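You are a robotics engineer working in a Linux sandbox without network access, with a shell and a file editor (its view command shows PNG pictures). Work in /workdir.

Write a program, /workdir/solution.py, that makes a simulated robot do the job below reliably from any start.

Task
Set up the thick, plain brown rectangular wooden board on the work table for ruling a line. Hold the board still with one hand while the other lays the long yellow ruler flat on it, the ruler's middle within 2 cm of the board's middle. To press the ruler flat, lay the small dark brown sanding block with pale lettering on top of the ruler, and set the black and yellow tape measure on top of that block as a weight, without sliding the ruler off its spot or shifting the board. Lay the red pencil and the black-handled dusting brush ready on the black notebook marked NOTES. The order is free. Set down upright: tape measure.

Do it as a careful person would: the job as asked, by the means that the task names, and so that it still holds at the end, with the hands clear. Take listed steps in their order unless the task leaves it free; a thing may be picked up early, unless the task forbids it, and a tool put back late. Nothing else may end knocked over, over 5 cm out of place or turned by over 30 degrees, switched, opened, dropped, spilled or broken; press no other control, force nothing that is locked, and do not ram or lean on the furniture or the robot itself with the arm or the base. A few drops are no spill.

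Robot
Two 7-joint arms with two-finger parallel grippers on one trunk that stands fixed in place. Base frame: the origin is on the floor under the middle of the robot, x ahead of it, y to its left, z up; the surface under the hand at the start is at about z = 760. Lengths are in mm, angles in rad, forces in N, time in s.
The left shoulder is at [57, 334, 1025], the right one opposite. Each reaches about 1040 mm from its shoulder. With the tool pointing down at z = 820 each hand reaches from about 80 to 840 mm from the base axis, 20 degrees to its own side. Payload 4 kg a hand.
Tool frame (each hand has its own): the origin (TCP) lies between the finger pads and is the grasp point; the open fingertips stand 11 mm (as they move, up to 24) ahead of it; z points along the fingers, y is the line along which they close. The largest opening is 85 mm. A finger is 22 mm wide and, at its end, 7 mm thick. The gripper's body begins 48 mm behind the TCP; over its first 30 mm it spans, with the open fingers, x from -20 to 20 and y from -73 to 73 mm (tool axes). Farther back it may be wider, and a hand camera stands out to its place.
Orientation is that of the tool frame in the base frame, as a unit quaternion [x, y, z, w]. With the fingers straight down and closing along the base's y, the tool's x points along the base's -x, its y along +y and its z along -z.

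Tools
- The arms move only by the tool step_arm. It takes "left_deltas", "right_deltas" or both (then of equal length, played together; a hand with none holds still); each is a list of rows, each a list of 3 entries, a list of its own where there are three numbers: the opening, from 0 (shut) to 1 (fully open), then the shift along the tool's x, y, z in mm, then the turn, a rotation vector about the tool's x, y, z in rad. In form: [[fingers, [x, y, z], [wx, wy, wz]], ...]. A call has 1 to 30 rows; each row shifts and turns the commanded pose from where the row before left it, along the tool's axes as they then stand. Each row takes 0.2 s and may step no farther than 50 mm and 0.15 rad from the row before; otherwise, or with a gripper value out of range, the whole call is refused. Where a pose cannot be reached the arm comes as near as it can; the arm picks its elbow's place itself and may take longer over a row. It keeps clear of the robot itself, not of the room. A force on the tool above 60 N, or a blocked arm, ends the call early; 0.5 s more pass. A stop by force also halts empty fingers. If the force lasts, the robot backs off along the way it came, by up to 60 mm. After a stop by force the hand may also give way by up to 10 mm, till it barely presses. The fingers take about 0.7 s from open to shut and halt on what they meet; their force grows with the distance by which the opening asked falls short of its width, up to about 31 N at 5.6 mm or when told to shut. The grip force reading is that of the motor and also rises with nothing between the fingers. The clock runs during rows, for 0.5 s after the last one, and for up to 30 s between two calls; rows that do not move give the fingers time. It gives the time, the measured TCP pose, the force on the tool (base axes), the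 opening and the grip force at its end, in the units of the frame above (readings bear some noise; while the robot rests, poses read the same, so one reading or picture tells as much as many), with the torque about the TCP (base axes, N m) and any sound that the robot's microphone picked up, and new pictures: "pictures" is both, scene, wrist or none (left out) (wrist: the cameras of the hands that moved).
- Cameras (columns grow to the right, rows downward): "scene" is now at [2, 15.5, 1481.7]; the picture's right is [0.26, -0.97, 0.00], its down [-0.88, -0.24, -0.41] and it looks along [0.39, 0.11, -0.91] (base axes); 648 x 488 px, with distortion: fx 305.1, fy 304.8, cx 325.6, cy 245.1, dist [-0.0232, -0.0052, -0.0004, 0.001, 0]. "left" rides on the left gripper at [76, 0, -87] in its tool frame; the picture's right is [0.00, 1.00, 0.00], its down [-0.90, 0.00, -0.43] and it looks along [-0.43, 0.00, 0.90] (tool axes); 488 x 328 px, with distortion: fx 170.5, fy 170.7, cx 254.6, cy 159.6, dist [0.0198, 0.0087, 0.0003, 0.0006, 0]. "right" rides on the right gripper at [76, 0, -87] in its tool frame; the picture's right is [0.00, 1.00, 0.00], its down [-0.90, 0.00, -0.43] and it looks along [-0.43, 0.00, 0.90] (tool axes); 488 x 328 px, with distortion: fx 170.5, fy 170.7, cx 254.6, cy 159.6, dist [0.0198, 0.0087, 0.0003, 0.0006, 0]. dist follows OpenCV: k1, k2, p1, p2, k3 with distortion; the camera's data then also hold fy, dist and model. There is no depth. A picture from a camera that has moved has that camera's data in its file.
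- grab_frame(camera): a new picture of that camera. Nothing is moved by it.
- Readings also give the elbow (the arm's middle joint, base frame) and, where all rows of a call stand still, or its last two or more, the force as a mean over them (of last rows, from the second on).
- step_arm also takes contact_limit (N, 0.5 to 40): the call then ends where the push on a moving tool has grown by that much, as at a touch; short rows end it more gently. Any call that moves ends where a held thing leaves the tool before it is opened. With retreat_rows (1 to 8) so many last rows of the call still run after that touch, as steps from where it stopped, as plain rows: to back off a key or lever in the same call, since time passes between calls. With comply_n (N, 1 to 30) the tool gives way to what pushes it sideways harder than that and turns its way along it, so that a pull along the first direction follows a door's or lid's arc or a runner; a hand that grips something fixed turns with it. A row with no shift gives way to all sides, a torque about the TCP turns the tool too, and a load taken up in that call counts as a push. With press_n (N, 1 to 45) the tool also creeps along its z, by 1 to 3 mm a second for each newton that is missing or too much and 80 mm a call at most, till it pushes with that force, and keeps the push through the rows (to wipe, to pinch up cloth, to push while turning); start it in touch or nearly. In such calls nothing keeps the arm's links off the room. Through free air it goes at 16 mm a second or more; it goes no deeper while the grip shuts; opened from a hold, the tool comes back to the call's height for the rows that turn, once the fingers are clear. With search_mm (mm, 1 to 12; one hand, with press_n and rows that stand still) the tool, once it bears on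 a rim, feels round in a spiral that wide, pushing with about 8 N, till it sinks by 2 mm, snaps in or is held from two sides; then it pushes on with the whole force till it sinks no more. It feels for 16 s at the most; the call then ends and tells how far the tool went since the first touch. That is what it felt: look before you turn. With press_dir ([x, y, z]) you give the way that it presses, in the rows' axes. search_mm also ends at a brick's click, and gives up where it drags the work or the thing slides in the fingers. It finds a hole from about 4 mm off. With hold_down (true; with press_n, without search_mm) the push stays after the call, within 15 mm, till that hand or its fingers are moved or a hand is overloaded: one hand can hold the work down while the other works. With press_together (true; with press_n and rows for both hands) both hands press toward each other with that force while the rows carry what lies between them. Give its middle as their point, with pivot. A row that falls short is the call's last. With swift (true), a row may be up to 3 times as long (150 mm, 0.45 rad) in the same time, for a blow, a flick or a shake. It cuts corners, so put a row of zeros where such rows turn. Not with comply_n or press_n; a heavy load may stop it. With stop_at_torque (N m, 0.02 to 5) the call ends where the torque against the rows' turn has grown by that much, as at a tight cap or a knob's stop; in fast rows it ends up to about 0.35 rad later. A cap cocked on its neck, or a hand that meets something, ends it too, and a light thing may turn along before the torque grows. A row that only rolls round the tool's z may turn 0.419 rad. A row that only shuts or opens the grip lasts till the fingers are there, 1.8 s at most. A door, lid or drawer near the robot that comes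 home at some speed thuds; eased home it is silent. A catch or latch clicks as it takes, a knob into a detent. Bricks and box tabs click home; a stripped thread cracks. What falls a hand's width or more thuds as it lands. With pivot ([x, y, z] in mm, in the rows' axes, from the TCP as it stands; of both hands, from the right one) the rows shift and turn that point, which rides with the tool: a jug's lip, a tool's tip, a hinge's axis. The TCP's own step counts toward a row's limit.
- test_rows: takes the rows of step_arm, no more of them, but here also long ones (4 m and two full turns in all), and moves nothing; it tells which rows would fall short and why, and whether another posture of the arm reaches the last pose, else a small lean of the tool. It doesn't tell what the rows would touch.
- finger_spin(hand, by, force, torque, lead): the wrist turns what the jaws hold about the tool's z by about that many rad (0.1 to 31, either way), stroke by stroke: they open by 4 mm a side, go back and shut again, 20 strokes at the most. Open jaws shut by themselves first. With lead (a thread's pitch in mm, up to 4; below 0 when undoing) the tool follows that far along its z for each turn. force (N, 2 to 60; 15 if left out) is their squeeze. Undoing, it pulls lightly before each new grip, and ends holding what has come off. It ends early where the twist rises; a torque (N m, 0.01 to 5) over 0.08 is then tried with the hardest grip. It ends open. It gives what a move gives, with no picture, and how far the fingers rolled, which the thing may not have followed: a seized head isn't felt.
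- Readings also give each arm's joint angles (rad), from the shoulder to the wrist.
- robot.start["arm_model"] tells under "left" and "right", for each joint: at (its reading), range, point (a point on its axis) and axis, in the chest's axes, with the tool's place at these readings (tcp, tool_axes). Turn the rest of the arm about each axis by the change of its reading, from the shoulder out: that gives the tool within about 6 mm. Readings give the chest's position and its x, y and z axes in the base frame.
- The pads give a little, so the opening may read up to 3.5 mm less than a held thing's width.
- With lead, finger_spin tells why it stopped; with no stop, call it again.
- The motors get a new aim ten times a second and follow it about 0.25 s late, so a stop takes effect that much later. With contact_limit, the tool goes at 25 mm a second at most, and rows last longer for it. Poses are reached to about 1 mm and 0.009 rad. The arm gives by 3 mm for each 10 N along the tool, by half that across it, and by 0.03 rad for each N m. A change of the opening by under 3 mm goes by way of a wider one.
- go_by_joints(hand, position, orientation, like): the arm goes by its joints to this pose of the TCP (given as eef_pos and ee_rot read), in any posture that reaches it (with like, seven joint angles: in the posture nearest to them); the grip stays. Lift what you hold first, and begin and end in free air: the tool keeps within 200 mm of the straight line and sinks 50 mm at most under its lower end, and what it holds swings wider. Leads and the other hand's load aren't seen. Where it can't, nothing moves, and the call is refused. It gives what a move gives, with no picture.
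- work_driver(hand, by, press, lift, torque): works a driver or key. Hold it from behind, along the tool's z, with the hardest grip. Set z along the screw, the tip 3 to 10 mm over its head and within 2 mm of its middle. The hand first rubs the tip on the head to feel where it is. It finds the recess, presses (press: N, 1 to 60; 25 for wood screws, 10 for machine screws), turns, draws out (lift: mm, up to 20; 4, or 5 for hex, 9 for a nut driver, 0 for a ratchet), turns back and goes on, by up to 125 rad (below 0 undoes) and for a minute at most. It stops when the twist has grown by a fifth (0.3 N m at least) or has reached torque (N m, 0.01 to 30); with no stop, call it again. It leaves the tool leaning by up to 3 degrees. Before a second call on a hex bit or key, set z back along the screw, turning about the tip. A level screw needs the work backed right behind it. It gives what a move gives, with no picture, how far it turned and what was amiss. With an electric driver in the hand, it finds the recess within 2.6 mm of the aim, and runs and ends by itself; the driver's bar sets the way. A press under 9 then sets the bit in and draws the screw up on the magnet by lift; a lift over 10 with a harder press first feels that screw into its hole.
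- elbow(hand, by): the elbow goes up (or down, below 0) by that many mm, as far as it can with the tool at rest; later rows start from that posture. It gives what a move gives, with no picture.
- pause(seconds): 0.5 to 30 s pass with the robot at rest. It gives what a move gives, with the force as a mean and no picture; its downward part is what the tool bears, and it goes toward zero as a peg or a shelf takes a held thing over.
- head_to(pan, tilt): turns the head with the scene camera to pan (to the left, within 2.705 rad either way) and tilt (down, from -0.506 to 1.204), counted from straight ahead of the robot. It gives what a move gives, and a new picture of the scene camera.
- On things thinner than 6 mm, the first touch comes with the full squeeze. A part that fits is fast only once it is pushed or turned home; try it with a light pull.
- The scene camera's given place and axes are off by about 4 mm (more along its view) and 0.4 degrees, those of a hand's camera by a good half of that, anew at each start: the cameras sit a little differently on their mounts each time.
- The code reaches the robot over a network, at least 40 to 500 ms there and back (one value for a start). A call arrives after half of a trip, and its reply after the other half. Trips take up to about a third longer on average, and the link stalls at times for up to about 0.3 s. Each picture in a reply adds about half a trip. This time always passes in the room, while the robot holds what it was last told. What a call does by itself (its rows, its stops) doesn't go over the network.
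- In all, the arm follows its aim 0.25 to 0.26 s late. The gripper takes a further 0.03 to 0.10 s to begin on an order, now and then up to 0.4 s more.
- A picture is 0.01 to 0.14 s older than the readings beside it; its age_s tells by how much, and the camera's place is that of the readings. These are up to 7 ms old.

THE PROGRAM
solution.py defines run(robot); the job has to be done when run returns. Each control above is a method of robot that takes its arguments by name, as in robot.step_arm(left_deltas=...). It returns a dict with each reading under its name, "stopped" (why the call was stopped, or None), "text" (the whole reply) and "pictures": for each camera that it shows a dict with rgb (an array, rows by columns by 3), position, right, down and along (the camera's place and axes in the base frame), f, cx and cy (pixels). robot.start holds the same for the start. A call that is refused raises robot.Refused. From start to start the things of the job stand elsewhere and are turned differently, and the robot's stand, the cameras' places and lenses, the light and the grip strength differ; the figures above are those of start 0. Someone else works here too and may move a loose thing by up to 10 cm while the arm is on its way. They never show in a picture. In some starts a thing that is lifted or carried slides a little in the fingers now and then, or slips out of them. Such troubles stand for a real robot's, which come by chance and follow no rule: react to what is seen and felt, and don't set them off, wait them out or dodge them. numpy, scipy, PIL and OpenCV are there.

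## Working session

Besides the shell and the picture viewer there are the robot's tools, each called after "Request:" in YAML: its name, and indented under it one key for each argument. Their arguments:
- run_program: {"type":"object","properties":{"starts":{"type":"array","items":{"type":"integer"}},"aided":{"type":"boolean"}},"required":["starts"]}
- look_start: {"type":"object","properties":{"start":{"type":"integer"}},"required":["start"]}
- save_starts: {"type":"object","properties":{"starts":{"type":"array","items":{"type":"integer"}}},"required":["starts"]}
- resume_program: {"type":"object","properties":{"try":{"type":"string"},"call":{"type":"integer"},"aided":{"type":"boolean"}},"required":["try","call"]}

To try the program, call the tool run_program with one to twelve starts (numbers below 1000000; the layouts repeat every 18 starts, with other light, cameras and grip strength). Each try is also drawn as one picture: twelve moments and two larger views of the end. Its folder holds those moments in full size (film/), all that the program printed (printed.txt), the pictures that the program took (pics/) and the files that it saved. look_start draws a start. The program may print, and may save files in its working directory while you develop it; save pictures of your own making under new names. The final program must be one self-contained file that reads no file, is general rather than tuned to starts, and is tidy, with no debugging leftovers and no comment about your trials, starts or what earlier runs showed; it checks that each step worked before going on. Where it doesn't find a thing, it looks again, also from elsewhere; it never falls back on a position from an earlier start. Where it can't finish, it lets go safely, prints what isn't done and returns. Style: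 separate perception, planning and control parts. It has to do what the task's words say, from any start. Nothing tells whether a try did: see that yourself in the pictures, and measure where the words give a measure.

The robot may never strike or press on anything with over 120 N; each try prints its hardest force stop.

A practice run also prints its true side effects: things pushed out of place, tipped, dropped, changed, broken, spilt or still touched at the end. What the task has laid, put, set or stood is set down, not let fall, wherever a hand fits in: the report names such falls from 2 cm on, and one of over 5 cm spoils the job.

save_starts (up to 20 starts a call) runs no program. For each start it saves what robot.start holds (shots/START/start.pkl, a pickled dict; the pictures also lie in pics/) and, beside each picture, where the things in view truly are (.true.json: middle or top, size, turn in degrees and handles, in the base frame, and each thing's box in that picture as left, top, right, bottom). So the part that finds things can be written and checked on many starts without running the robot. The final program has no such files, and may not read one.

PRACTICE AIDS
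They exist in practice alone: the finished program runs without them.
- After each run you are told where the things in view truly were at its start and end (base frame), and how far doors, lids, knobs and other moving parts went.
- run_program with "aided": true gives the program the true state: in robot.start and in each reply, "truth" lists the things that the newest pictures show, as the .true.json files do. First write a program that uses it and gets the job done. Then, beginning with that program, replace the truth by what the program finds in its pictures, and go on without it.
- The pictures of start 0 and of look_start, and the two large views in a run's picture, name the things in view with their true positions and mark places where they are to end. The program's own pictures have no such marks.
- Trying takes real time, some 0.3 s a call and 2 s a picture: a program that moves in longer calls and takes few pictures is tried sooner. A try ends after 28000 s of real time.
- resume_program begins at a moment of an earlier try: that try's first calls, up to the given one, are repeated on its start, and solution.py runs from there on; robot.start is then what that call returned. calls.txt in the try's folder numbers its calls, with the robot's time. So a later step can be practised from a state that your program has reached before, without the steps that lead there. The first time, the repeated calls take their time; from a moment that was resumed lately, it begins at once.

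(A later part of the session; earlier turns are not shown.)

```bash
cd /workdir && sed -n 1,290p src/p2_perception.py
```

```text
# ======================================================================================
# Perception: colours, models of how the things look, and the search for them in a picture
# ======================================================================================

LIGHT, GREEN, BLUE, HUE = range(4)      # a pixel's features
TAPE_HUB = np.array([-2.0, 0.0, 34.0])  # the middle of its discs, in the tape measure's frame
NEUTRAL = 0.4                           # the evidence of a probe that cannot be seen


def between(values, none_below, low, high, none_above):
    """1 from low to high, falling to 0 at the outer bounds."""
    return np.clip(np.minimum((values - none_below) / (low - none_below),
                              (none_above - values) / (none_above - high)), 0, 1)


def ramp(values, none, full):
    return np.clip((values - none) / (full - none), 0, 1)


def colour_features(rgb):
    """Log brightness and hue, both relative to the table's wood, and green and blue over red."""
    red, green, blue = cv2.split(cv2.GaussianBlur(rgb.astype(np.float32), (0, 0), 0.6) + 4)
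    light, hue = np.log(red + green + blue), (green - blue) / np.maximum(red - blue, 12)
    wood = (blue < 0.36 * red) & (red > 60) & (np.abs(hue - 0.32) < 0.1)
    usual = [np.median(f[wood]) for f in (light, hue)] if wood.mean() > 0.02 else (5.55, 0.32)
    return cv2.merge([light - usual[0], green / red, blue / red, hue - usual[1]])


def yellow(f):
    return ramp(f[..., HUE], 0.13, 0.24) * ramp(f[..., BLUE], 0.8, 0.68) * ramp(f[..., LIGHT], -1.1, -0.7)


def light_wood(f):
    return (between(f[..., HUE], 0, 0.04, 0.14, 0.24) * between(f[..., BLUE], 0.2, 0.28, 0.48, 0.62)
            * ramp(f[..., LIGHT], -0.5, -0.1))


def dark_wood(f):
    return (between(f[..., HUE], -0.12, -0.03, 0.2, 0.35) * between(f[..., BLUE], 0.28, 0.37, 0.6, 0.72)
            * between(f[..., LIGHT], -1.5, -1.0, 0.1, 0.5))


def grey(f):
    return between(f[..., BLUE], 0.42, 0.6, 1.15, 1.4) * between(f[..., LIGHT], -2.2, -1.6, 0.6, 1.1)


def black(f):
    return between(f[..., BLUE], 0.42, 0.6, 1.1, 1.4) * ramp(f[..., LIGHT], 0.35, 0.0)


def table_wood(f):
    """The table top, also where a sheen lies on it."""
    sheen = np.clip(f[..., LIGHT], 0, 0.6)
    return (ramp(f[..., BLUE] - 0.6 * sheen, 0.46, 0.36) * between(f[..., HUE] + 0.2 * sheen, -0.2, -0.12, 0.1, 0.2)
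            * ramp(f[..., LIGHT], -1.4, -0.9))


def pale(f):
    """Glare on the table, or a pale cloth spread on it."""
    return ramp(f[..., LIGHT], -0.05, 0.25) * between(f[..., BLUE], 0.25, 0.35, 1.12, 1.25) * (1 - yellow(f))


def open_ground(f):
    return np.maximum(table_wood(f), pale(f))


def contrast(a, b):
    """Whether two colours differ as they do across the edge of a thing."""
    step = (a - b)[..., :3] * np.float32([1.0, 3.0, 2.0])
    return ramp(np.sqrt(np.einsum("...i,...i", step, step)), 0.06, 0.36)


# A cue turns the features at a station's few probes into evidence from 0 to 1.

def patch(colour):
    """Probes of which one at least has this colour."""
    return lambda f: colour(f).max(-1)


def edge(colour):
    """A probe of this colour, and probes beyond the thing's outline that differ from it."""
    return lambda f: (0.3 + 0.7 * colour(f[..., 0, :])) * contrast(f[..., :1, :], f[..., 1:, :]).max(-1)


def plain(f):
    """Probes that are all alike."""
    return 1 - contrast(f[..., :1, :], f[..., 1:, :]).max(-1)


def red_line(f):
    """A probe that is redder than those at both its sides, on wood or on a grey ground."""
    middle, step = f[..., 0, :], (f[..., 1:, :] - f[..., :1, :]).min(-2)
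    on_wood = ramp(step[..., HUE], 0.02, 0.1) * ramp(middle[..., BLUE], 0.8, 0.6)
    return (np.maximum(on_wood, ramp(step[..., GREEN], 0.01, 0.1)) * ramp(middle[..., HUE], -0.02, -0.1)
            * ramp(middle[..., GREEN], 0.98, 0.85) * ramp(middle[..., LIGHT], -1.2, -0.8))


def dark_line(f):
    """Two probes beside a line and some on it, of which one is dark and darker than those two."""
    inner, outer = f[..., 2:, LIGHT].min(-1), f[..., :2, LIGHT].min(-1)
    return ramp(inner, 0.45, 0.05) * ramp(outer - inner, -0.15, 0.25) * grey(f[..., 2:, :]).max(-1).clip(0.3)


def lettering(f):
    """Two probes of which one is brighter than all the others."""
    return ramp(f[..., :2, LIGHT].max(-1) - f[..., 2:, LIGHT].max(-1), -0.02, 0.15)


def white_mark(f):
    """A whitish probe that is far brighter than the darkest of the others."""
    return (ramp(f[..., 0, LIGHT] - f[..., 1:, LIGHT].min(-1), 0.3, 0.8) * ramp(f[..., 0, BLUE], 0.5, 0.68)
            * ramp(f[..., 0, LIGHT], -0.2, 0.3))


@dataclass(frozen=True, eq=False)
class Part:
    """Stations on a thing that are judged together, each with its probes in the thing's frame."""
    cue: callable
    probes: np.ndarray          # stations x probes x 3
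    weight: float = 1.0
    normals: np.ndarray = None  # of stations that can face away from the camera

    def thinned(self):
        """The part with fewer stations, for a first sifting."""
        if self.normals is not None:
            return self
        return replace(self, probes=self.probes[::4])


def stations(xs, ys, z, *offsets):
    """Stations on a level grid, each with probes at these offsets (or one at the station)."""
    points = np.array(list(product(xs, ys, [z])), float)
    return points[:, None] + np.array(offsets or [(0, 0, 0)], float)


def slab_parts(thing, colour, slack):
    """A flat box of one colour: its middle, its whole top, and its four edges."""
    x, y, z = thing.length / 2, thing.width / 2, thing.height
    along, across = (np.linspace(-0.85, 0.85, int(np.clip(half / 12, 3, 9))) * half for half in (x, y))
    core = 0.6 * y * np.array([-1, 0, 1])
    parts = [Part(patch(colour), stations(core, core, z), 0.3),
             Part(patch(colour), stations(along, 0.7 * y * np.array([-1, 0, 1]), z), 1.5)]
    for sign in (-1, 1):
        step = sign * slack
        parts += [Part(edge(colour), stations(along, [sign * y], z, (0, -step, 0), (0, step, 0), (0, step, -z))),
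                  Part(edge(colour), stations([sign * x], across, z, (-step, 0, 0), (step, 0, 0), (step, 0, -z)),
                       min(1.0, 2 * y / x + 0.2))]
    return parts


def block_parts(slack):
    """A dark slab with two lines of lettering along its middle."""
    lines = stations(np.linspace(-27, 27, 7), [0], BLOCK.height, *[(0, y, 0) for y in (-7, 7, -22, 22)])
    return slab_parts(BLOCK, dark_wood, slack) + [Part(lettering, lines, 0.5)]


def notebook_parts(slack):
    """A grey slab that is plain but for a word across it, toward one of its ends."""
    word = stations([0], np.linspace(-20, 20, 7), NOTEBOOK.height, *[(x, 0, 0) for x in (-50, 50, -28, 28)])
    halves = [stations(np.linspace(-85, 85, 7), [40 * sign, 58 * sign], NOTEBOOK.height, (0, 0, 0), (7, 0, 0), (0, 7, 0))
              for sign in (-1, 1)]
    cover = replace(NOTEBOOK, width=NOTEBOOK.width - 5)     # without the spiral
    return slab_parts(cover, grey, slack) + [Part(lettering, word, 0.5)] + [Part(plain, half) for half in halves]


def pencil_parts(slack):
    """A red line between two pale ends, the ferrule and the bare point."""
    beside = [(0, 0, 0), (0, -5.5 - slack, 0), (0, 5.5 + slack, 0)]
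    line = [Part(red_line, stations(xs, [0], 5, *beside))
            for xs in (np.linspace(-18, 18, 5), np.linspace(-63, -27, 5), np.linspace(27, 63, 5))]
    beyond = Part(lambda f: 1 - red_line(f), stations([-103, -96, -74, 74, 96, 103], [0], 5, *beside), 0.7)
    ends = Part(lambda f: ramp(f[..., 0, GREEN] - f[..., 1, GREEN], 0.0, 0.2),
                np.array([[(x, 0, 5), (0.75 * x, 0, 5)] for x in (-76, -72, 72, 76)], float), 0.7)
    return line + [beyond, ends]


def brush_parts(slack):
    """A black, glossy barrel with a white band and, before the bristles, a pale collar."""
    def barrel(xs):
        out = 12 + slack
        return Part(dark_line, stations(xs, [0], 11, *[(0, y, 0) for y in (-out, out, -6, 0, 6)]))

    def mark(xs, ys, z, back):
        return Part(white_mark, stations(xs, ys, z, (0, 0, 0), (back, -5, -4), (back, 5, -4)))

    butt = Part(edge(black), stations([-78], [0], 11, (slack + 2, 0, 0), (-slack - 2, 0, 0)), 0.3)
    return [mark([5, 11], [-3, 3], 16, 22), barrel([22, 29, 36, 43, 48]), barrel([-70, -62, -54, -40, -25]),
            mark([56], [-6, 0, 6], 15, -16), butt]


def tape_parts(slack):
    """A round black case with a yellow button on its top and a yellow disc on each side."""
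    def around_hub(degrees, radius, across):
        angles, sides = np.array(list(product(np.radians(degrees), (-1, 1)))).T
        radial = np.column_stack([np.cos(angles), 0 * angles, np.sin(angles)])
        outward = np.outer(sides, [0, 1, 0])
        return (TAPE_HUB + radius * radial + across * outward)[:, None], radial, outward

    band, radial, _ = around_hub([-30, 0, 25, 100, 125, 150, 180, 210], 31, 7)
    discs, _, outward = around_hub([45, 135, 225, 315], 22, 16)
    rims, up, aside = around_hub([35, 60, 120, 145], 24, 15.5)
    top, out = [-18, -2, 12], 17 + slack
    sides = [Part(edge(black), stations(top, [0], 60, (0, 8 * sign, 0), (0, out * sign, 0), (0, out * sign, -52)), 0.7)
             for sign in (-1, 1)]
    ends = [Part(edge(black), stations([-2], [-8, 8], 44, (25 * sign, 0, 0), ((35 + slack) * sign, 0, 0),
                                       ((39 + slack) * sign, 0, -42)), 0.4) for sign in (-1, 1)]
    core = Part(patch(lambda f: np.maximum(black(f), yellow(f))), stations([-9, 0, 9], [-9, 0, 9], 34), 0.3)
    return [core, Part(patch(yellow), stations([13, 20], [-3, 3], 64), 1.5), Part(patch(black), band, 1.5, radial),
            Part(patch(yellow), discs, 1.5, outward), Part(patch(yellow), rims, 0.5, aside + 0.35 * up), *sides, *ends]


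@dataclass(frozen=True)
class Look:
    """How a thing is searched for. The first of its parts is a small one at its middle."""
    parts: callable             # of the slack allowed at its edges
    step: float                 # of the coarse search, in mm at the middle and at the ends
    period: float = np.pi       # the turn after which it looks the same


LOOKS = {
    BOARD: Look(partial(slab_parts, BOARD, light_wood), 8),
    NOTEBOOK: Look(notebook_parts, 8),
    RULER: Look(partial(slab_parts, RULER, yellow), 8),
    BLOCK: Look(block_parts, 6),
    TAPE: Look(tape_parts, 6, 2 * np.pi),
    PENCIL: Look(pencil_parts, 4),
    BRUSH: Look(brush_parts, 4, 2 * np.pi),
}


def merit(evidence):
    """A part's factor in a score; a part that does not match lowers it without wiping it out."""
    return 0.08 + 0.92 * evidence


@dataclass(frozen=True)
class Sighting:
    spot: Spot
    score: float                # from 0 to 1
    seen: float                 # the share of the thing's parts that were in view

    @property
    def fit(self):
        """The score of the parts that were in view."""
        return (self.score / merit(NEUTRAL) ** (1 - self.seen)) ** (1 / max(self.seen, 0.1))


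class View:
    """One picture as colour features, without lens distortion and without the robot itself."""

    def __init__(self, picture, body):
        rgb, self.position = picture["rgb"], np.asarray(picture["position"], float)
        lens = np.array([[picture["f"], 0, picture["cx"]], [0, picture.get("fy", picture["f"]), picture["cy"]], [0, 0, 1]])
        self.matrix = lens @ np.array([picture[axis] for axis in ("right", "down", "along")], float)
        self.size, self.focal_length = rgb.shape[1::-1], picture["f"]
        maps = cv2.initUndistortRectifyMap(lens, np.asarray(picture.get("dist", np.zeros(5)), float),
                                           None, lens, self.size, cv2.CV_32FC1)
        self.features = self.sample(colour_features(rgb), *maps)
        self.features[self.covered(body)] = np.nan

    @staticmethod
    def sample(image, columns, rows):
        return cv2.remap(image, columns.astype(np.float32), rows.astype(np.float32), cv2.INTER_LINEAR,
                         borderValue=(np.nan,) * 4)

    def covered(self, spheres):
        """The pixels whose rays meet one of the spheres."""
        columns, rows = np.meshgrid(*(np.arange(1.5, n, 4) for n in self.size))
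        rays = np.stack([columns, rows, np.ones_like(rows)], -1) @ np.linalg.inv(self.matrix).T
        centres = spheres[:, :3] - self.position
        tangents = (centres ** 2).sum(1) - spheres[:, 3] ** 2
        ahead = rays @ centres[tangents > 0].T / np.linalg.norm(rays, axis=-1, keepdims=True)
        hit = (ahead > np.sqrt(tangents[tangents > 0])).any(-1)
        return cv2.resize(hit.astype(np.float32), self.size) > 0.1

    def pixel_size(self, xy):
        return np.linalg.norm(self.position - [*xy, TABLE_Z]) / self.focal_length

    def project(self, points):
        pixels = (points - self.position) @ self.matrix.T
        return pixels[..., :2] / np.maximum(pixels[..., 2:], 1e-3)

    def hidden_by(self, spots, margin=3.0):
        """The pixels that show these things."""
        hidden = np.zeros(self.size[::-1], np.uint8)
        for spot in spots:
            corners = spot.corners(margin)
            if ((corners - self.position) @ self.matrix[2]).min() > 5:
```

```bash
cd /workdir && sed -n 290,540p src/p2_perception.py; cat src/d_tail.py src/x_drop.py
```

```text
            if ((corners - self.position) @ self.matrix[2]).min() > 5:
                cv2.fillConvexPoly(hidden, cv2.convexHull(self.project(corners).round().astype(np.int32)), 1)
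        return hidden > 0


class Finder:
    """Searches one view for one thing."""

    def __init__(self, view, thing, hiding=(), grounds=(open_ground,)):
        self.view, self.thing, self.look = view, thing, LOOKS[thing]
        self.features = np.where(view.hidden_by(hiding)[..., None], np.float32(np.nan), view.features)
        wider = replace(thing, length=thing.length + 26, width=thing.width + 22)
        ring = Spot(wider, np.zeros(2), 0.0).outline(step=thing.length / 5)
        heights = (0, thing.height) if thing.height > 25 else (thing.height / 2,)
        probes = np.stack([np.column_stack([ring, np.full(len(ring), z)]) for z in heights], 1)
        self.around = Part(patch(lambda f: np.max([ground(f) for ground in grounds], 0)), probes, 2.0)

    def parts(self, slack, xy):
        """The thing's parts and its surroundings, with no less slack than a pixel covers there."""
        return self.look.parts(max(slack, 1.2 * self.view.pixel_size(xy))) + [self.around]

    def judge(self, poses, base, parts):
        """For each pose (x, y, yaw): how well the parts match, and the share of them in view."""
        chunks = [self.judge_few(poses[i:i + 8000], base, parts) for i in range(0, len(poses), 8000)]
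        return np.concatenate(chunks, 1)

    def judge_few(self, poses, base, parts):
        turns = Rotation.from_rotvec(poses[:, 2:] * UP).as_matrix()
        origins = np.column_stack([poses[:, :2], np.full(len(poses), base)]) - self.view.position
        matrices = (self.view.matrix @ np.dstack([turns, origins])).astype(np.float32)
        total, seen, weights = 0.0, 0.0, 0.0
        for part in parts:
            probes = part.probes.reshape(-1, 3)
            u, v, depth = np.moveaxis(matrices @ np.float32([*probes.T, np.ones(len(probes))]), 1, 0)
            depth = np.maximum(depth, 1e-3)
            features = self.view.sample(self.features, u / depth, v / depth)
            evidence = part.cue(features.reshape(len(poses), *part.probes.shape[:2], 4))
            counts = np.ones(evidence.shape)
            if part.normals is not None:
                eye = -np.einsum("nij,ni->nj", turns, origins)[:, None] - part.probes[:, 0]
                counts = ramp((eye * part.normals).sum(-1) / np.linalg.norm(eye, axis=-1), 0.1, 0.3) + 1e-6
            weight, count = part.weight * counts.max(1), counts.sum(1)
            total += weight * np.log(merit((np.nan_to_num(evidence, nan=NEUTRAL) * counts).sum(1) / count))
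            seen += weight * (np.isfinite(evidence) * counts).sum(1) / count
            weights += weight
        return np.array([np.exp(total / weights), seen / weights])

    def check(self, spot):
        """How well a spot matches, allowing for another camera's error."""
        score, seen = self.judge(np.array([[*spot.xy, spot.yaw]]), spot.base, self.parts(7.0, spot.xy))[:, 0]
        return Sighting(spot, score, seen)

    def refine(self, spot):
        """The best match near a spot."""
        pose, arm = np.array([*spot.xy, spot.yaw]), self.thing.length / 2
        grid = np.array(list(product(np.linspace(-1, 1, 7), repeat=3))) / [1, 1, arm]
        for span, slack in ((1.5 * self.look.step, 5.0), (6.0, 3.5), (4.0, 2.5), (3.0, 2.5)):
            poses = pose + span * grid @ Rotation.from_rotvec(-pose[2] * UP).as_matrix()
            scores, seen = self.judge(poses, spot.base, self.parts(slack, pose[:2]))
            shares = np.exp((scores - scores.max()) / 0.015)
            pose = shares @ poses / shares.sum()
        return Sighting(replace(spot, xy=pose[:2], yaw=pose[2]), scores.max(), seen[scores.argmax()])

    def search(self, centre, radius, base, allowed=None, count=4):
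        """The best few matches with their middles in a circle, best first."""
        step, parts = self.look.step, self.parts(0.8 * self.look.step, centre)
        offsets = np.stack(np.meshgrid(*[np.arange(-radius, radius, step)] * 2), -1).reshape(-1, 2)
        middles = centre + offsets[np.hypot(*offsets.T) < radius]
        middles = middles[allowed(middles)] if allowed else middles
        if not len(middles):
            return []

        def turned(number):
            yaws = np.arange(number) * self.look.period / number
            return np.column_stack([np.repeat(middles, number, 0), np.tile(yaws, len(middles))])

        if len(middles) > 4000:
            scores, seen = self.judge(turned(6), base, [parts[0], replace(self.around.thinned(), weight=parts[0].weight)])
            middles = middles[np.argsort(-(scores * seen).reshape(-1, 6).max(1))[:4000]]
        poses = turned(int(self.look.period * self.thing.length / 2 / step))
        scores = self.judge(poses, base, [part.thinned() for part in parts])[0]
        poses = poses[np.argsort(-scores)[:5000]]
        scores, found = self.judge(poses, base, parts)[0], []
        for _ in range(count):
            best = poses[scores.argmax()]
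            found.append(self.refine(Spot(self.thing, best[:2], best[2], base)))
            alike = np.abs(wrap(poses[:, 2] - best[2], self.look.period)) < 0.5
            scores[alike & (np.hypot(*(poses[:, :2] - best[:2]).T) < 25)] = 0
        return sorted(found, key=lambda sighting: -sighting.score)


class Terrain:
    """The table's edges, and how high the other things on it can be at most, in cells."""
    CELL, CORNER, SHAPE = 8.0, np.array([-200.0, -1000.0]), (200, 275)
    TALLEST = 135.0             # of things that are not part of the job
    CLOTH = 60.0                # of what is pale or hidden, until a view shows bare wood there

    def __init__(self, view, spots):
        self.cells = self.CORNER + self.CELL * np.stack(np.indices(self.SHAPE), -1)
        wood = self.on_table_plane(view, table_wood(view.features) > 0.5)
        self.normals, self.offsets = self.edges(self.cells[wood], np.array([spot.xy for spot in spots]))
        self.on_table = self.depth(self.cells) > 14
        self.doubtful = self.on_table.copy()
        self.clear_up(view, spots)
        reddish = (view.features[..., GREEN] < 0.8) & (view.features[..., LIGHT] > -0.6)
        cluttered = (open_ground(view.features) < 0.5) & ~reddish & ~view.hidden_by(spots, 12)
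        harmless = self.without_specks(~self.on_table_plane(view, cluttered) | ~self.on_table)
        self.solid, eye = np.zeros(self.SHAPE, np.float32), view.position - TABLE_Z * UP
        for height in np.arange(0, self.TALLEST, 15):
            behind = eye[:2] + (self.cells - eye[:2]) * eye[2] / (eye[2] - height)
            self.solid[~harmless & ~harmless[self.index(behind)]] = height + 15
        beyond = self.cells @ self.normals.T - self.offsets
        own_side = self.offsets.argmin()
        self.solid[(beyond.max(-1) > 30) & (beyond[..., own_side] < 0)] = self.TALLEST

    @staticmethod
    def edges(wood, middles):
        """The normals and offsets of the rectangle around the things at which the wood ends most sharply."""
        marks = np.arange(-2000, 2000, 4.0)

        def edge_across(normal):
            slope = gaussian_filter1d(np.histogram(wood @ normal, marks)[0].astype(float), 2, order=1)
            slope[marks[1:] < (middles @ normal).max()] = np.inf
            return slope.min(), marks[slope.argmin()] + 2

        normals = direction(np.radians(np.arange(0, 90, 0.5)[:, None] + [0, 90, 180, 270]))
        found = np.array([[edge_across(normal) for normal in four] for four in normals])
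        best = found[..., 0].sum(1).argmin()
        return normals[best], found[best, :, 1]

    def depth(self, xy):
        """How far inside the table's edges points lie."""
        return (self.offsets - xy @ self.normals.T).min(-1)

    def index(self, xy):
        cells = np.rint((xy - self.CORNER) / self.CELL).astype(int)
        return tuple(np.moveaxis(np.clip(cells, 0, np.array(self.SHAPE) - 1), -1, 0))

    def disc(self, radius):
        return cv2.getStructuringElement(cv2.MORPH_ELLIPSE, (2 * round(radius / self.CELL) + 1,) * 2)

    def on_table_plane(self, view, mask):
        pixels = view.project(np.dstack([self.cells, np.full(self.SHAPE, TABLE_Z)]))
        return view.sample(np.float32(mask), pixels[..., 0], pixels[..., 1]) > 0.5

    def without_specks(self, mask):
        closed = cv2.morphologyEx(np.uint8(mask), cv2.MORPH_CLOSE, self.disc(8))
        return cv2.morphologyEx(closed, cv2.MORPH_OPEN, self.disc(16)) > 0

    def clear_up(self, view, spots):
        """Removes the doubt where a view shows bare wood or the things of the job."""
        bare = self.on_table_plane(view, (table_wood(view.features) > 0.5) | view.hidden_by(spots, 12))
        self.doubtful &= ~self.without_specks(bare | ~self.doubtful)

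    def heights(self):
        return np.maximum(self.solid, np.float32(self.CLOTH) * self.doubtful)


TOP_COLOURS = {BOARD: light_wood, NOTEBOOK: grey, RULER: yellow, BLOCK: dark_wood}   # of what can bear things


class Scene:
    """Where the things of the job are believed to lie, kept up to date from views."""
    NEARBY = 150.0              # how far from its last spot a thing is looked for first

    def __init__(self):
        self.spots = {}
        self.refuted = []       # spots at which a close look did not show the thing

    def others(self, thing):
        return [spot for other, spot in self.spots.items() if other is not thing]

    def riders(self, thing):
        """The things that lie on a thing or on each other above it, lowest first."""
        own = self.spots.get(thing)
        above = [spot for spot in self.others(thing) if own and spot.base > own.top - 1
                 and own.level_distance(spot.outline(step=10)).min() < 0]
        return [spot.thing for spot in sorted(above, key=lambda spot: spot.base)]

    def in_place(self, thing):
        """Whether a thing lies where the job wants it, with some room for the error of seeing."""
        spot, below = self.spots.get(thing), self.spots.get(GOES_ON[thing])
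        if not spot or not below or abs(spot.base - below.top) > 1:
            return False
        along, across = np.abs(below.to_local(spot.xy))
        leeway = 4 * bool(self.riders(thing))
        if thing is RULER:
            return np.hypot(along, across) < 12 + leeway
        if thing is BLOCK:
            return along < 45 and across < 9 + leeway and self.in_place(RULER)
        if thing is TAPE:
            return along < 25 and across < 13 and self.in_place(BLOCK)
        return below.level_distance(spot.xy) < -18 and below.level_distance(spot.outline()).max() < 22

    def supports(self, thing):
        """The spots of the things on which a thing could lie."""
        riders = self.riders(thing)
        return [spot for spot in self.others(thing)
                if thing in GOES_ON and spot.thing in TOP_COLOURS and spot.thing not in riders]

    def level(self, thing, xy):
        """The height at which a thing would lie with its middle at these points."""
        level = np.full(np.shape(xy)[:-1], TABLE_Z)
        for support in self.supports(thing):
            level = np.where(support.level_distance(xy) < 0, np.maximum(level, support.top), level)
        return level

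    def finder(self, view, thing, base, held):
        """A finder for a thing at a height: higher things hide it, its supports lie around it."""
        supports = self.supports(thing)
        pile = [lower for lower, upper in product(supports, repeat=2)
                if abs(upper.top - base) < 1 and lower.top <= upper.top and lower.level_distance(upper.xy) < 0]
        hiding = [spot for spot in self.others(thing) if spot.top > base + thing.height]
        return Finder(view, thing, [*hiding, *held], [open_ground] + [TOP_COLOURS[spot.thing] for spot in pile])

    def sightings(self, view, thing, centre, radius, held=()):
        """The places in a circle where a view may show a thing, on the table or on other things."""
        found = []
        for base in {TABLE_Z, *(support.top for support in self.supports(thing))}:
            found += self.finder(view, thing, base, held).search(centre, radius, base,
                                                                 lambda xy: self.level(thing, xy) == base)
        return found

    def settle(self, spot):
        """Takes a spot as a thing's new one; what lies on the thing goes along."""
        old = self.spots.get(spot.thing)
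        if old:
            spot = replace(spot, yaw=old.yaw + wrap(spot.yaw - old.yaw, LOOKS[spot.thing].period))
            for rider in self.riders(spot.thing):
                self.spots[rider] = self.spots[rider].carried(old, spot)
        self.spots[spot.thing] = spot

    def following(self, spot, base):
        """Where a spot is now that was chosen on a thing's earlier spot (or, with None, on the table)."""
        return spot.carried(base, self.spots[base.thing]) if base else spot

    def nearby(self, view, thing, held=()):
        """The best sighting of a thing near its last spot, which stands if a partial view agrees with it."""
        old = self.spots[thing]
        best = max(self.sightings(view, thing, old.xy, self.NEARBY, held),
                   key=lambda sighting: sighting.score - sighting.spot.shift_from(old) / 5000)
        same = self.finder(view, thing, old.base, held).check(old)
        return same if same.seen < 0.78 and same.fit > min(best.fit, 1) - 0.06 else best

    def anywhere(self, view, thing):
        """The best sighting of a thing within the hands' reach; refuted spots count for less."""
        def worth(sighting):
            return sighting.score - 0.12 * sum(spot.thing is thing and spot.level_distance(sighting.spot.xy) < 25
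                                               for spot in self.refuted)
        best = max(self.sightings(view, thing, np.array([450.0, 50.0]), 800), key=worth)
        return replace(best, score=worth(best))


# ---- development logging (not part of the final program) ----
import pickle, time, traceback
np.set_printoptions(suppress=True, linewidth=200, precision=2)
_NAMES={'mahogany blank':BOARD,'notebook':NOTEBOOK,'ruler':RULER,'sanding block':BLOCK,'tape measure':TAPE,'pencil':PENCIL,'dusting brush':BRUSH}
_LOG=[]; _TXT=[]; _ST={'truth':{},'job':None}
def _say(*a):
    _TXT.append(f"[{_ST['job'].rig.reading['clock']:6.1f} #{_ST.get('n',0)}] "+' '.join(str(x) for x in a))
def _wrapm(cls,name,after=None,before=None):
    old=getattr(cls,name)
    def new(self,*a,**k):
        if before: before(self,*a,**k)
        r=old(self,*a,**k)
        if after: after(self,r,*a,**k)
        return r
    setattr(cls,name,new)
def _truth(thing):
    for t in _ST['job'].rig.reading.get('truth',[]):
        if _NAMES.get(t['name']) is thing:
            return Spot(thing,np.array(t['centre'][:2]),np.radians(t['yaw'])+(np.pi/2 if thing in (BLOCK,NOTEBOOK) else 0),t['foot_top_z'][0]),t['tilt']
def _desc(s):
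    t=_truth(s.spot.thing); d=f"{s.spot.thing.name[:6]} {s.spot.xy.round()} {np.degrees(s.spot.yaw):.0f} z{s.spot.base:.0f} sc {s.score:.2f} seen {s.seen:.2f} fit {s.fit:.2f}"
    if t: d+=f" ERR {t[0].to_local(s.spot.xy).round(1)} {np.degrees(wrap(s.spot.yaw-t[0].yaw,np.pi)):.0f} dz {s.spot.base-t[0].base:.0f} tilt {t[1]}"
    return d
def _after_call(self,r,control,**k):
    _ST['n']=_ST.get('n',0)+1
    if r.get('sound'): _say('SOUND',r['sound'])
    if r.get('stopped') and 'contact_limit' not in k: _say('STOP',control,str(r['stopped'])[:150])
    if control=='step_arm' and 'short' in r['text']: _say('SHORT',r['text'][max(0,r['text'].index('short')-80):][:220].replace('\n',' '))
    if control=='grab_frame':
        j=_ST['job']; _say('pic',len(_LOG),k['camera'])
        _LOG.append(dict(r={**self.reading},camera=k['camera'],spots={t.name:(s.xy,s.yaw,s.base) for t,s in j.scene.spots.items()},held=j.grasp and {**j.grasp.__dict__,'thing':j.grasp.thing.name}))
        for t in self.reading.get('truth',[]):
            if j.grasp and _NAMES.get(t['name']) is j.grasp.thing:
                e=j.grasp.spot(self.measured(j.grasp.hand)); _say('  inhand',e.to_local(t['centre'][:2]).round(1),round(t['centre'][2]-e.base-e.thing.height/2,1),'tilt',t['tilt'])
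_wrapm(Rig,'call',_after_call)
_wrapm(Scene,'nearby',lambda s,r,*a:_say('  near',_desc(r)))
_wrapm(Scene,'anywhere',lambda s,r,*a:_say('  any ',_desc(r)))
_wrapm(Rig,'feel_down',lambda s,r,h,aim,*a:_say('touch',h,r if r is None else round(r,1),(s.measured(h)-aim).round(3)[[0,1,3,4,5]]))
_wrapm(Rig,'set_fingers',lambda s,r,h,o:_say('fingers',h,o,'->',r,s.reading[h+'_grasp_force']))
_wrapm(Rig,'bearing',lambda s,r,h:_say('bearing',r))
_wrapm(Rig,'can_follow',lambda s,r,h,w:r or _say('CANNOT',h,np.round(w[-1],2)))
_wrapm(Rig,'change_posture',before=lambda s,h,a,j:_say('POSTURE',h,s.joints(h)))
def _dev(s,r,h,a,**k):
    if r and not s.is_at(h,a[-1],8): _say('DEV',h,(s.measured(h)-a[-1]).round(3),s.joints(h))
    if abs(s.joints(h)[2])>2.2: _say('ODD',h,s.joints(h))
_wrapm(Rig,'step',_dev)
_wrapm(Rig,'play',lambda s,r,h,a,**k:r or 'contact_limit' in k or _say('MISSED',h,(s.measured(h)-a[-1]).round(2),s.joints(h)))
_wrapm(Job,'choose',lambda s,r,t:_say('PLAN',r.grasp.thing.name,f"{r.cost:.1f}",r.grasp.hand,np.round([r.grasp.turn,r.grasp.tilt,r.grasp.roll,r.grasp.along],2),'to',r.target.xy.round(),round(np.degrees(r.target.yaw)),r.target.base,'hold',None if r.hold is None else r.hold.round(2)))
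_wrapm(LowPath,'waypoints',lambda s,r:_ST['job'].grasp and _say('path',len(r)*5,'top',round(max(w[2] for w in r)-s.lowest+s.style.clearance)))
for _n in ('find','review','put_aside'): _wrapm(Job,_n,before=lambda s,*a,_n=_n:_say(_n.upper(),*[t.name for t in a]))
_print=print
def print(*a): _say('PRINT',*a); _print(*a)
def run(robot):
    job=Job(robot); _ST['job']=job; _ST['n']=0
    try: job.run()
    except Exception: _TXT.append(traceback.format_exc()); raise
    finally:
        open('log.txt','w').write('\n'.join(_TXT)+'\n'); pickle.dump((robot.start,_LOG),open('dev.pkl','wb'))

# ---- experiment: lets each thing go once, part of the way over its destination ----
_DROPPED=[]; _carry=Job.carry
def _dropping(self,target):
    g,rig=self.grasp,self.rig
    if g.thing not in DROP or _DROPPED.count(g.thing)>=DROP[g.thing] or target.base==TABLE_Z: return _carry(self,target)
    _DROPPED.append(g.thing); rng=np.random.default_rng(int(abs(self.robot.start['left_eef_pos'][0]*10))+len(_DROPPED))
    way=LowPath(self.planner,g,rig.aims[g.hand],target,rig.aims.get(self.holder)).waypoints()
    base=self.scene.spots[foundation(g.thing)]
    if g.thing is TAPE: base=self.scene.spots[BLOCK]
    touching=[i for i,w in enumerate(way) if base.level_distance(g.spot(w).outline(step=5)).min()<-4 and base.level_distance(g.spot(w).xy)>(4 if g.thing is TAPE else -25)]
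    if not touching: return _carry(self,target)
    i=int(rng.choice(touching)); rig.follow(g.hand,way[:i+1],STYLES[g.thing].pace)
    _say('PRINT DROP',g.thing.name,'middle outside by',base.level_distance(g.spot(way[i]).xy).round())
    rig.set_fingers(g.hand,STYLES[g.thing].opening); rig.follow(g.hand,[shifted(rig.aims[g.hand],70*UP)]); rig.set_fingers(g.hand,0); self.require_grip()
Job.carry=_dropping
```

```bash
cd /workdir && ls runs | wc -l && ls runs | tr '\n' ' ' && echo && grep -H -i "setback\|not done" runs/*/printed.txt | sed 's/runs\///; s/\/printed.txt//' | head -80; cat dev/mock.py | head -120
```

```text
52
002_start0 003_start3 004_start0 005_start0 005_start8 006_start0 006_start1 006_start2 006_start4 007_start13 008_start14 009_start14 011_start38 011_start39 011_start40 011_start41 011_start42 011_start43 011_start44 011_start45 011_start46 012_start0 013_start0 013_start4 014_start0 015_start0 016_start0 016_start2 016_start8 017_start1 017_start10 017_start3 017_start4 017_start5 017_start6 017_start7 017_start9 019_start10 019_start11 019_start3 019_start4 020_start12 020_start15 020_start17 021_start106 021_start108 021_start110 021_start113 021_start114 021_start116 021_start121 021_start122 
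012_start0:Setback: the ruler slipped out of the fingers.
012_start0:Setback: the ruler slipped out of the fingers.
012_start0:Setback: the right hand did not get through.
012_start0:Setback: the ruler slipped out of the fingers.
012_start0:Setback: the ruler slipped out of the fingers.
012_start0:Setback: the fingers did not close on the ruler.
012_start0:Setback: the right hand did not get through.
012_start0:Setback: the ruler slipped out of the fingers.
012_start0:Setback: the board has moved.
012_start0:Setback: the board has moved.
012_start0:Setback: the board has moved.
012_start0:Setback: the board has moved.
012_start0:Setback: the board has moved.
012_start0:Not done: the ruler is not seen to lie on the board.
012_start0:Not done: the sanding block is not seen to lie on the ruler.
012_start0:Not done: the tape measure is not seen to lie on the sanding block.
016_start2:Setback: the pencil has moved.
016_start2:Setback: the ruler slipped out of the fingers.
016_start8:Setback: the sanding block has moved.
017_start10:Setback: the pencil slipped out of the fingers.
017_start10:Setback: the ruler slipped out of the fingers.
017_start10:Setback: the right hand did not get through.
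017_start10:Setback: the left hand did not get through.
017_start10:Setback: the left hand did not get through.
017_start10:Setback: the left hand did not get through.
017_start10:Setback: the left hand did not get through.
017_start10:Setback: the left hand did not get through.
017_start10:Setback: the left hand did not get through.
017_start10:Setback: the left hand did not get through.
017_start10:Not done: the ruler is not seen to lie on the board.
017_start10:Not done: the sanding block is not seen to lie on the ruler.
017_start10:Not done: the tape measure is not seen to lie on the sanding block.
017_start3:Setback: the right hand did not get through.
017_start3:Setback: the right hand did not get through.
017_start3:Setback: the right hand did not get through.
017_start3:Setback: the board has moved.
017_start3:Setback: the board has moved.
017_start3:Setback: the right hand did not get through.
017_start3:Setback: the board has moved.
017_start4:Setback: the board is out of reach.
017_start4:Setback: the board is out of reach.
017_start4:Setback: the board is out of reach.
017_start4:Setback: the board is out of reach.
017_start4:Setback: the board is out of reach.
017_start4:Setback: the board is out of reach.
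017_start5:Setback: the pencil has moved.
017_start6:Setback: the pencil slipped out of the fingers.
017_start7:Setback: the fingers did not meet the board.
017_start7:Setback: the right hand did not get through.
017_start7:Setback: the left hand did not get through.
017_start7:Setback: the left hand did not get through.
017_start7:Setback: the left hand did not get through.
017_start7:Setback: the left hand did not get through.
017_start7:Setback: the left hand did not get through.
017_start7:Setback: the left hand did not get through.
017_start7:Setback: the left hand did not get through.
017_start7:Setback: the left hand did not get through.
017_start7:Setback: the left hand did not get through.
017_start7:Setback: the left hand did not get through.
017_start7:Setback: the left hand did not get through.
017_start7:Setback: the left hand did not get through.
017_start7:Setback: the left hand did not get through.
017_start7:Setback: the left hand did not get through.
017_start7:Setback: the left hand did not get through.
017_start7:Setback: the left hand did not get through.
017_start7:Setback: the left hand did not get through.
017_start7:Setback: the left hand did not get through.
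017_start7:Setback: the left hand did not get through.
017_start7:Setback: the left hand did not get through.
017_start7:Setback: the left hand did not get through.
017_start7:Setback: the left hand did not get through.
017_start7:Setback: the left hand did not get through.
017_start7:Not done: the ruler is not seen to lie on the board.
017_start7:Not done: the sanding block is not seen to lie on the ruler.
017_start7:Not done: the tape measure is not seen to lie on the sanding block.
019_start4:Setback: the pencil has moved.
020_start12:Setback: the pencil slipped out of the fingers.
020_start12:Setback: the dusting brush slipped out of the fingers.
020_start12:Setback: the ruler slipped out of the fingers.
020_start12:Setback: the ruler slipped out of the fingers.
"""mock.py trouble starts...: the job's logic on a crude kinematic stand-in with perfect sight."""
import sys,types,time; sys.path[:0]=['/workdir/dev']
import numpy as np
from dataclasses import replace
from scipy.spatial.transform import Rotation as R
from data import starts
S=types.ModuleType('S'); sys.modules['S']=S; exec(compile(open('/workdir/solution.py').read(),'solution.py','exec'),S.__dict__)
trouble=float(sys.argv[1])
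class Mock:
    class Refused(Exception): pass
    def __init__(m,r,sp,seed):
        m.start=r; m.r=dict(r); m.sp=dict(sp); m.held=None; m.rng=np.random.default_rng(seed); m.arms={h:S.Arm(h,r) for h in S.HANDS}; m.mingap=1e9
        m.p={h:np.array(r[h+'_eef_pos'],float) for h in S.HANDS}; m.R={h:R.from_quat(r[h+'_ee_rot']).as_matrix() for h in S.HANDS}; m.w={h:85. for h in S.HANDS}; m.f={h:0 for h in S.HANDS}
    def aim(m,h):
        a,b,c=R.from_matrix(m.R[h]*[-1,1,-1]).as_euler('ZXY'); return np.array([*m.p[h],a,-c,b])
    def reply(m,stopped=None,dt=0.5):
        m.r['clock']+=dt
        for h in S.HANDS:
            j=np.zeros(7); j[6]=m.arms[h].twist(m.aim(h))
            m.r.update({h+'_eef_pos':m.p[h].copy(),h+'_ee_rot':R.from_matrix(m.R[h]).as_quat(),h+'_width':m.w[h],h+'_joint angles':j,h+'_contact_force':[0,0,m.f[h]],h+'_mean force':[0,0,m.f[h]]})
        return {**m.r,'stopped':stopped,'text':''}
    def level(m,xy,but=()): return max([760]+[s.top for t,s in m.sp.items() if t not in but and s.level_distance(xy)<0])
    def drop(m):
        t=m.held[1]; s=m.sp[t]; m.sp[t]=replace(s,base=m.level(s.xy,[t])); m.held=None
        if s.base-m.sp[t].base>10: print('   [fell',t.name,round(s.base-m.sp[t].base),']')
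    def step_arm(m,contact_limit=None,press_n=None,**k):
        h='left' if 'left_deltas' in k else 'right'; rows=k[h+'_deltas']; assert 1<=len(rows)<=30; m.f[h]=press_n or 0
        for g,d,w in rows:
            assert np.linalg.norm(d)<=50 and np.linalg.norm(w)<=0.15,(d,w)
            m.p[h]+=m.R[h]@d; m.R[h]=m.R[h]@R.from_rotvec(w).as_matrix(); o=S.OTHER[h]
            m.mingap=min(m.mingap,S.sphere_gaps(m.arms[h].spheres(m.aim(h),S.hand_spheres(m.w[h])),m.arms[o].spheres(m.aim(o),S.hand_spheres(m.w[o]))))
            tip=m.p[h]+S.tip_length(m.w[h])*m.R[h][:,2]; low=tip[2]-11*abs(m.R[h][2,0])-(m.w[h]/2+7)*abs(m.R[h][2,1])
            if m.held and m.held[0]==h:
                _,t,off,turn=m.held; c=m.p[h]+m.R[h]@off; m.sp[t]=S.Spot(t,c[:2],m.aim(h)[3]+turn,c[2])
                if g>0: m.drop(); m.w[h]=85*g
                elif m.rng.random()<trouble*0.02 and c[2]>765: m.drop(); m.w[h]=0; return m.reply('left the tool')
                elif contact_limit and d[2]>0 and c[2]<m.level(c[:2],[t]): m.p[h][2]+=m.level(c[:2],[t])-c[2]; return m.reply('touch')
                continue
            near=[t for t,s in m.sp.items() if t in S.STYLES and s.level_distance(tip[:2])<3 and s.base-6<low<s.top-1]
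            if g==0 and m.w[h]>0 and near:
                t=near[-1]; s=m.sp[t]; m.held=(h,t,m.R[h].T@([*s.xy,s.base]-m.p[h]),s.yaw-m.aim(h)[3]); m.w[h]=S.STYLES[t].width; continue
            m.w[h]=85*g; ground=max(m.level(tip[:2]+e*(m.w[h]/2+3)*m.R[h][:2,1]) for e in (-1,1))
            if contact_limit and low<ground: m.p[h][2]+=ground-low; return m.reply('touch')
        if not m.held and m.rng.random()<trouble*0.03:
            t=S.THINGS[m.rng.integers(7)]; s=m.sp[t]; n=replace(s,xy=s.xy+S.direction(m.rng.uniform(0,7))*m.rng.uniform(45,100))
            if s.base==760 and m.job.terrain and m.job.terrain.depth(n.outline()).min()>10 and t is not S.BLOCK and t is not S.BRUSH and all(o.level_distance(np.vstack([q.outline(step=8) for q in (s,n)])).min()>8 and s.level_distance(o.xy)>0 for u,o in m.sp.items() if u is not t): m.sp[t]=n; print('   [moved',t.name,']')
        return m.reply(dt=0.2*len(rows)+0.7)
    def test_rows(m,**k): return {}
    def pause(m,seconds): return m.reply()
    def head_to(m,**k): return m.reply()
    def go_by_joints(m,**k): return m.reply()
    def grab_frame(m,camera): return {**m.reply(),'pictures':{camera:m.start['pictures'][camera]}}
for n,r,sp in starts(S):
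    if str(n) not in sys.argv[2:]: continue
    m=Mock(r,sp,n); v=S.View(r['pictures']['scene'],S.body_spheres(r,m.arms))
    if not hasattr(S,'T0'): S.T0=S.Terrain
    T=S.T0(v,sp.values()); T.doubtful&=(T.cells-sp[S.BOARD].xy)@-T.normals[T.offsets.argmin()]>200; T.solid[~T.doubtful&(T.depth(T.cells)>0)]=0; T.clear_up=lambda *a:None
    S.Terrain=lambda *a:T; S.Rig.view=lambda s,c:v
    S.Scene.nearby=lambda s,v,t,held=():S.Sighting(m.sp[t],0.9,1) if np.linalg.norm(m.sp[t].xy-s.spots[t].xy)<150 else S.Sighting(s.spots[t],0.3,1)
    S.Scene.anywhere=lambda s,v,t:S.Sighting(m.sp[t],0.9,1)
    t0=time.process_time(); m.job=job=S.Job(m)
    if hasattr(S,'_ST'): S._ST['job']=job; S._TXT.clear()
    job.run(); sc=S.Scene(); sc.spots=m.sp
    print(n,'OK' if all(sc.in_place(t) for t in S.GOES_ON) else 'FAILED',f"clock {m.r['clock']:.0f} cpu {time.process_time()-t0:.0f} least gap {m.mingap:.0f}",flush=True)
```

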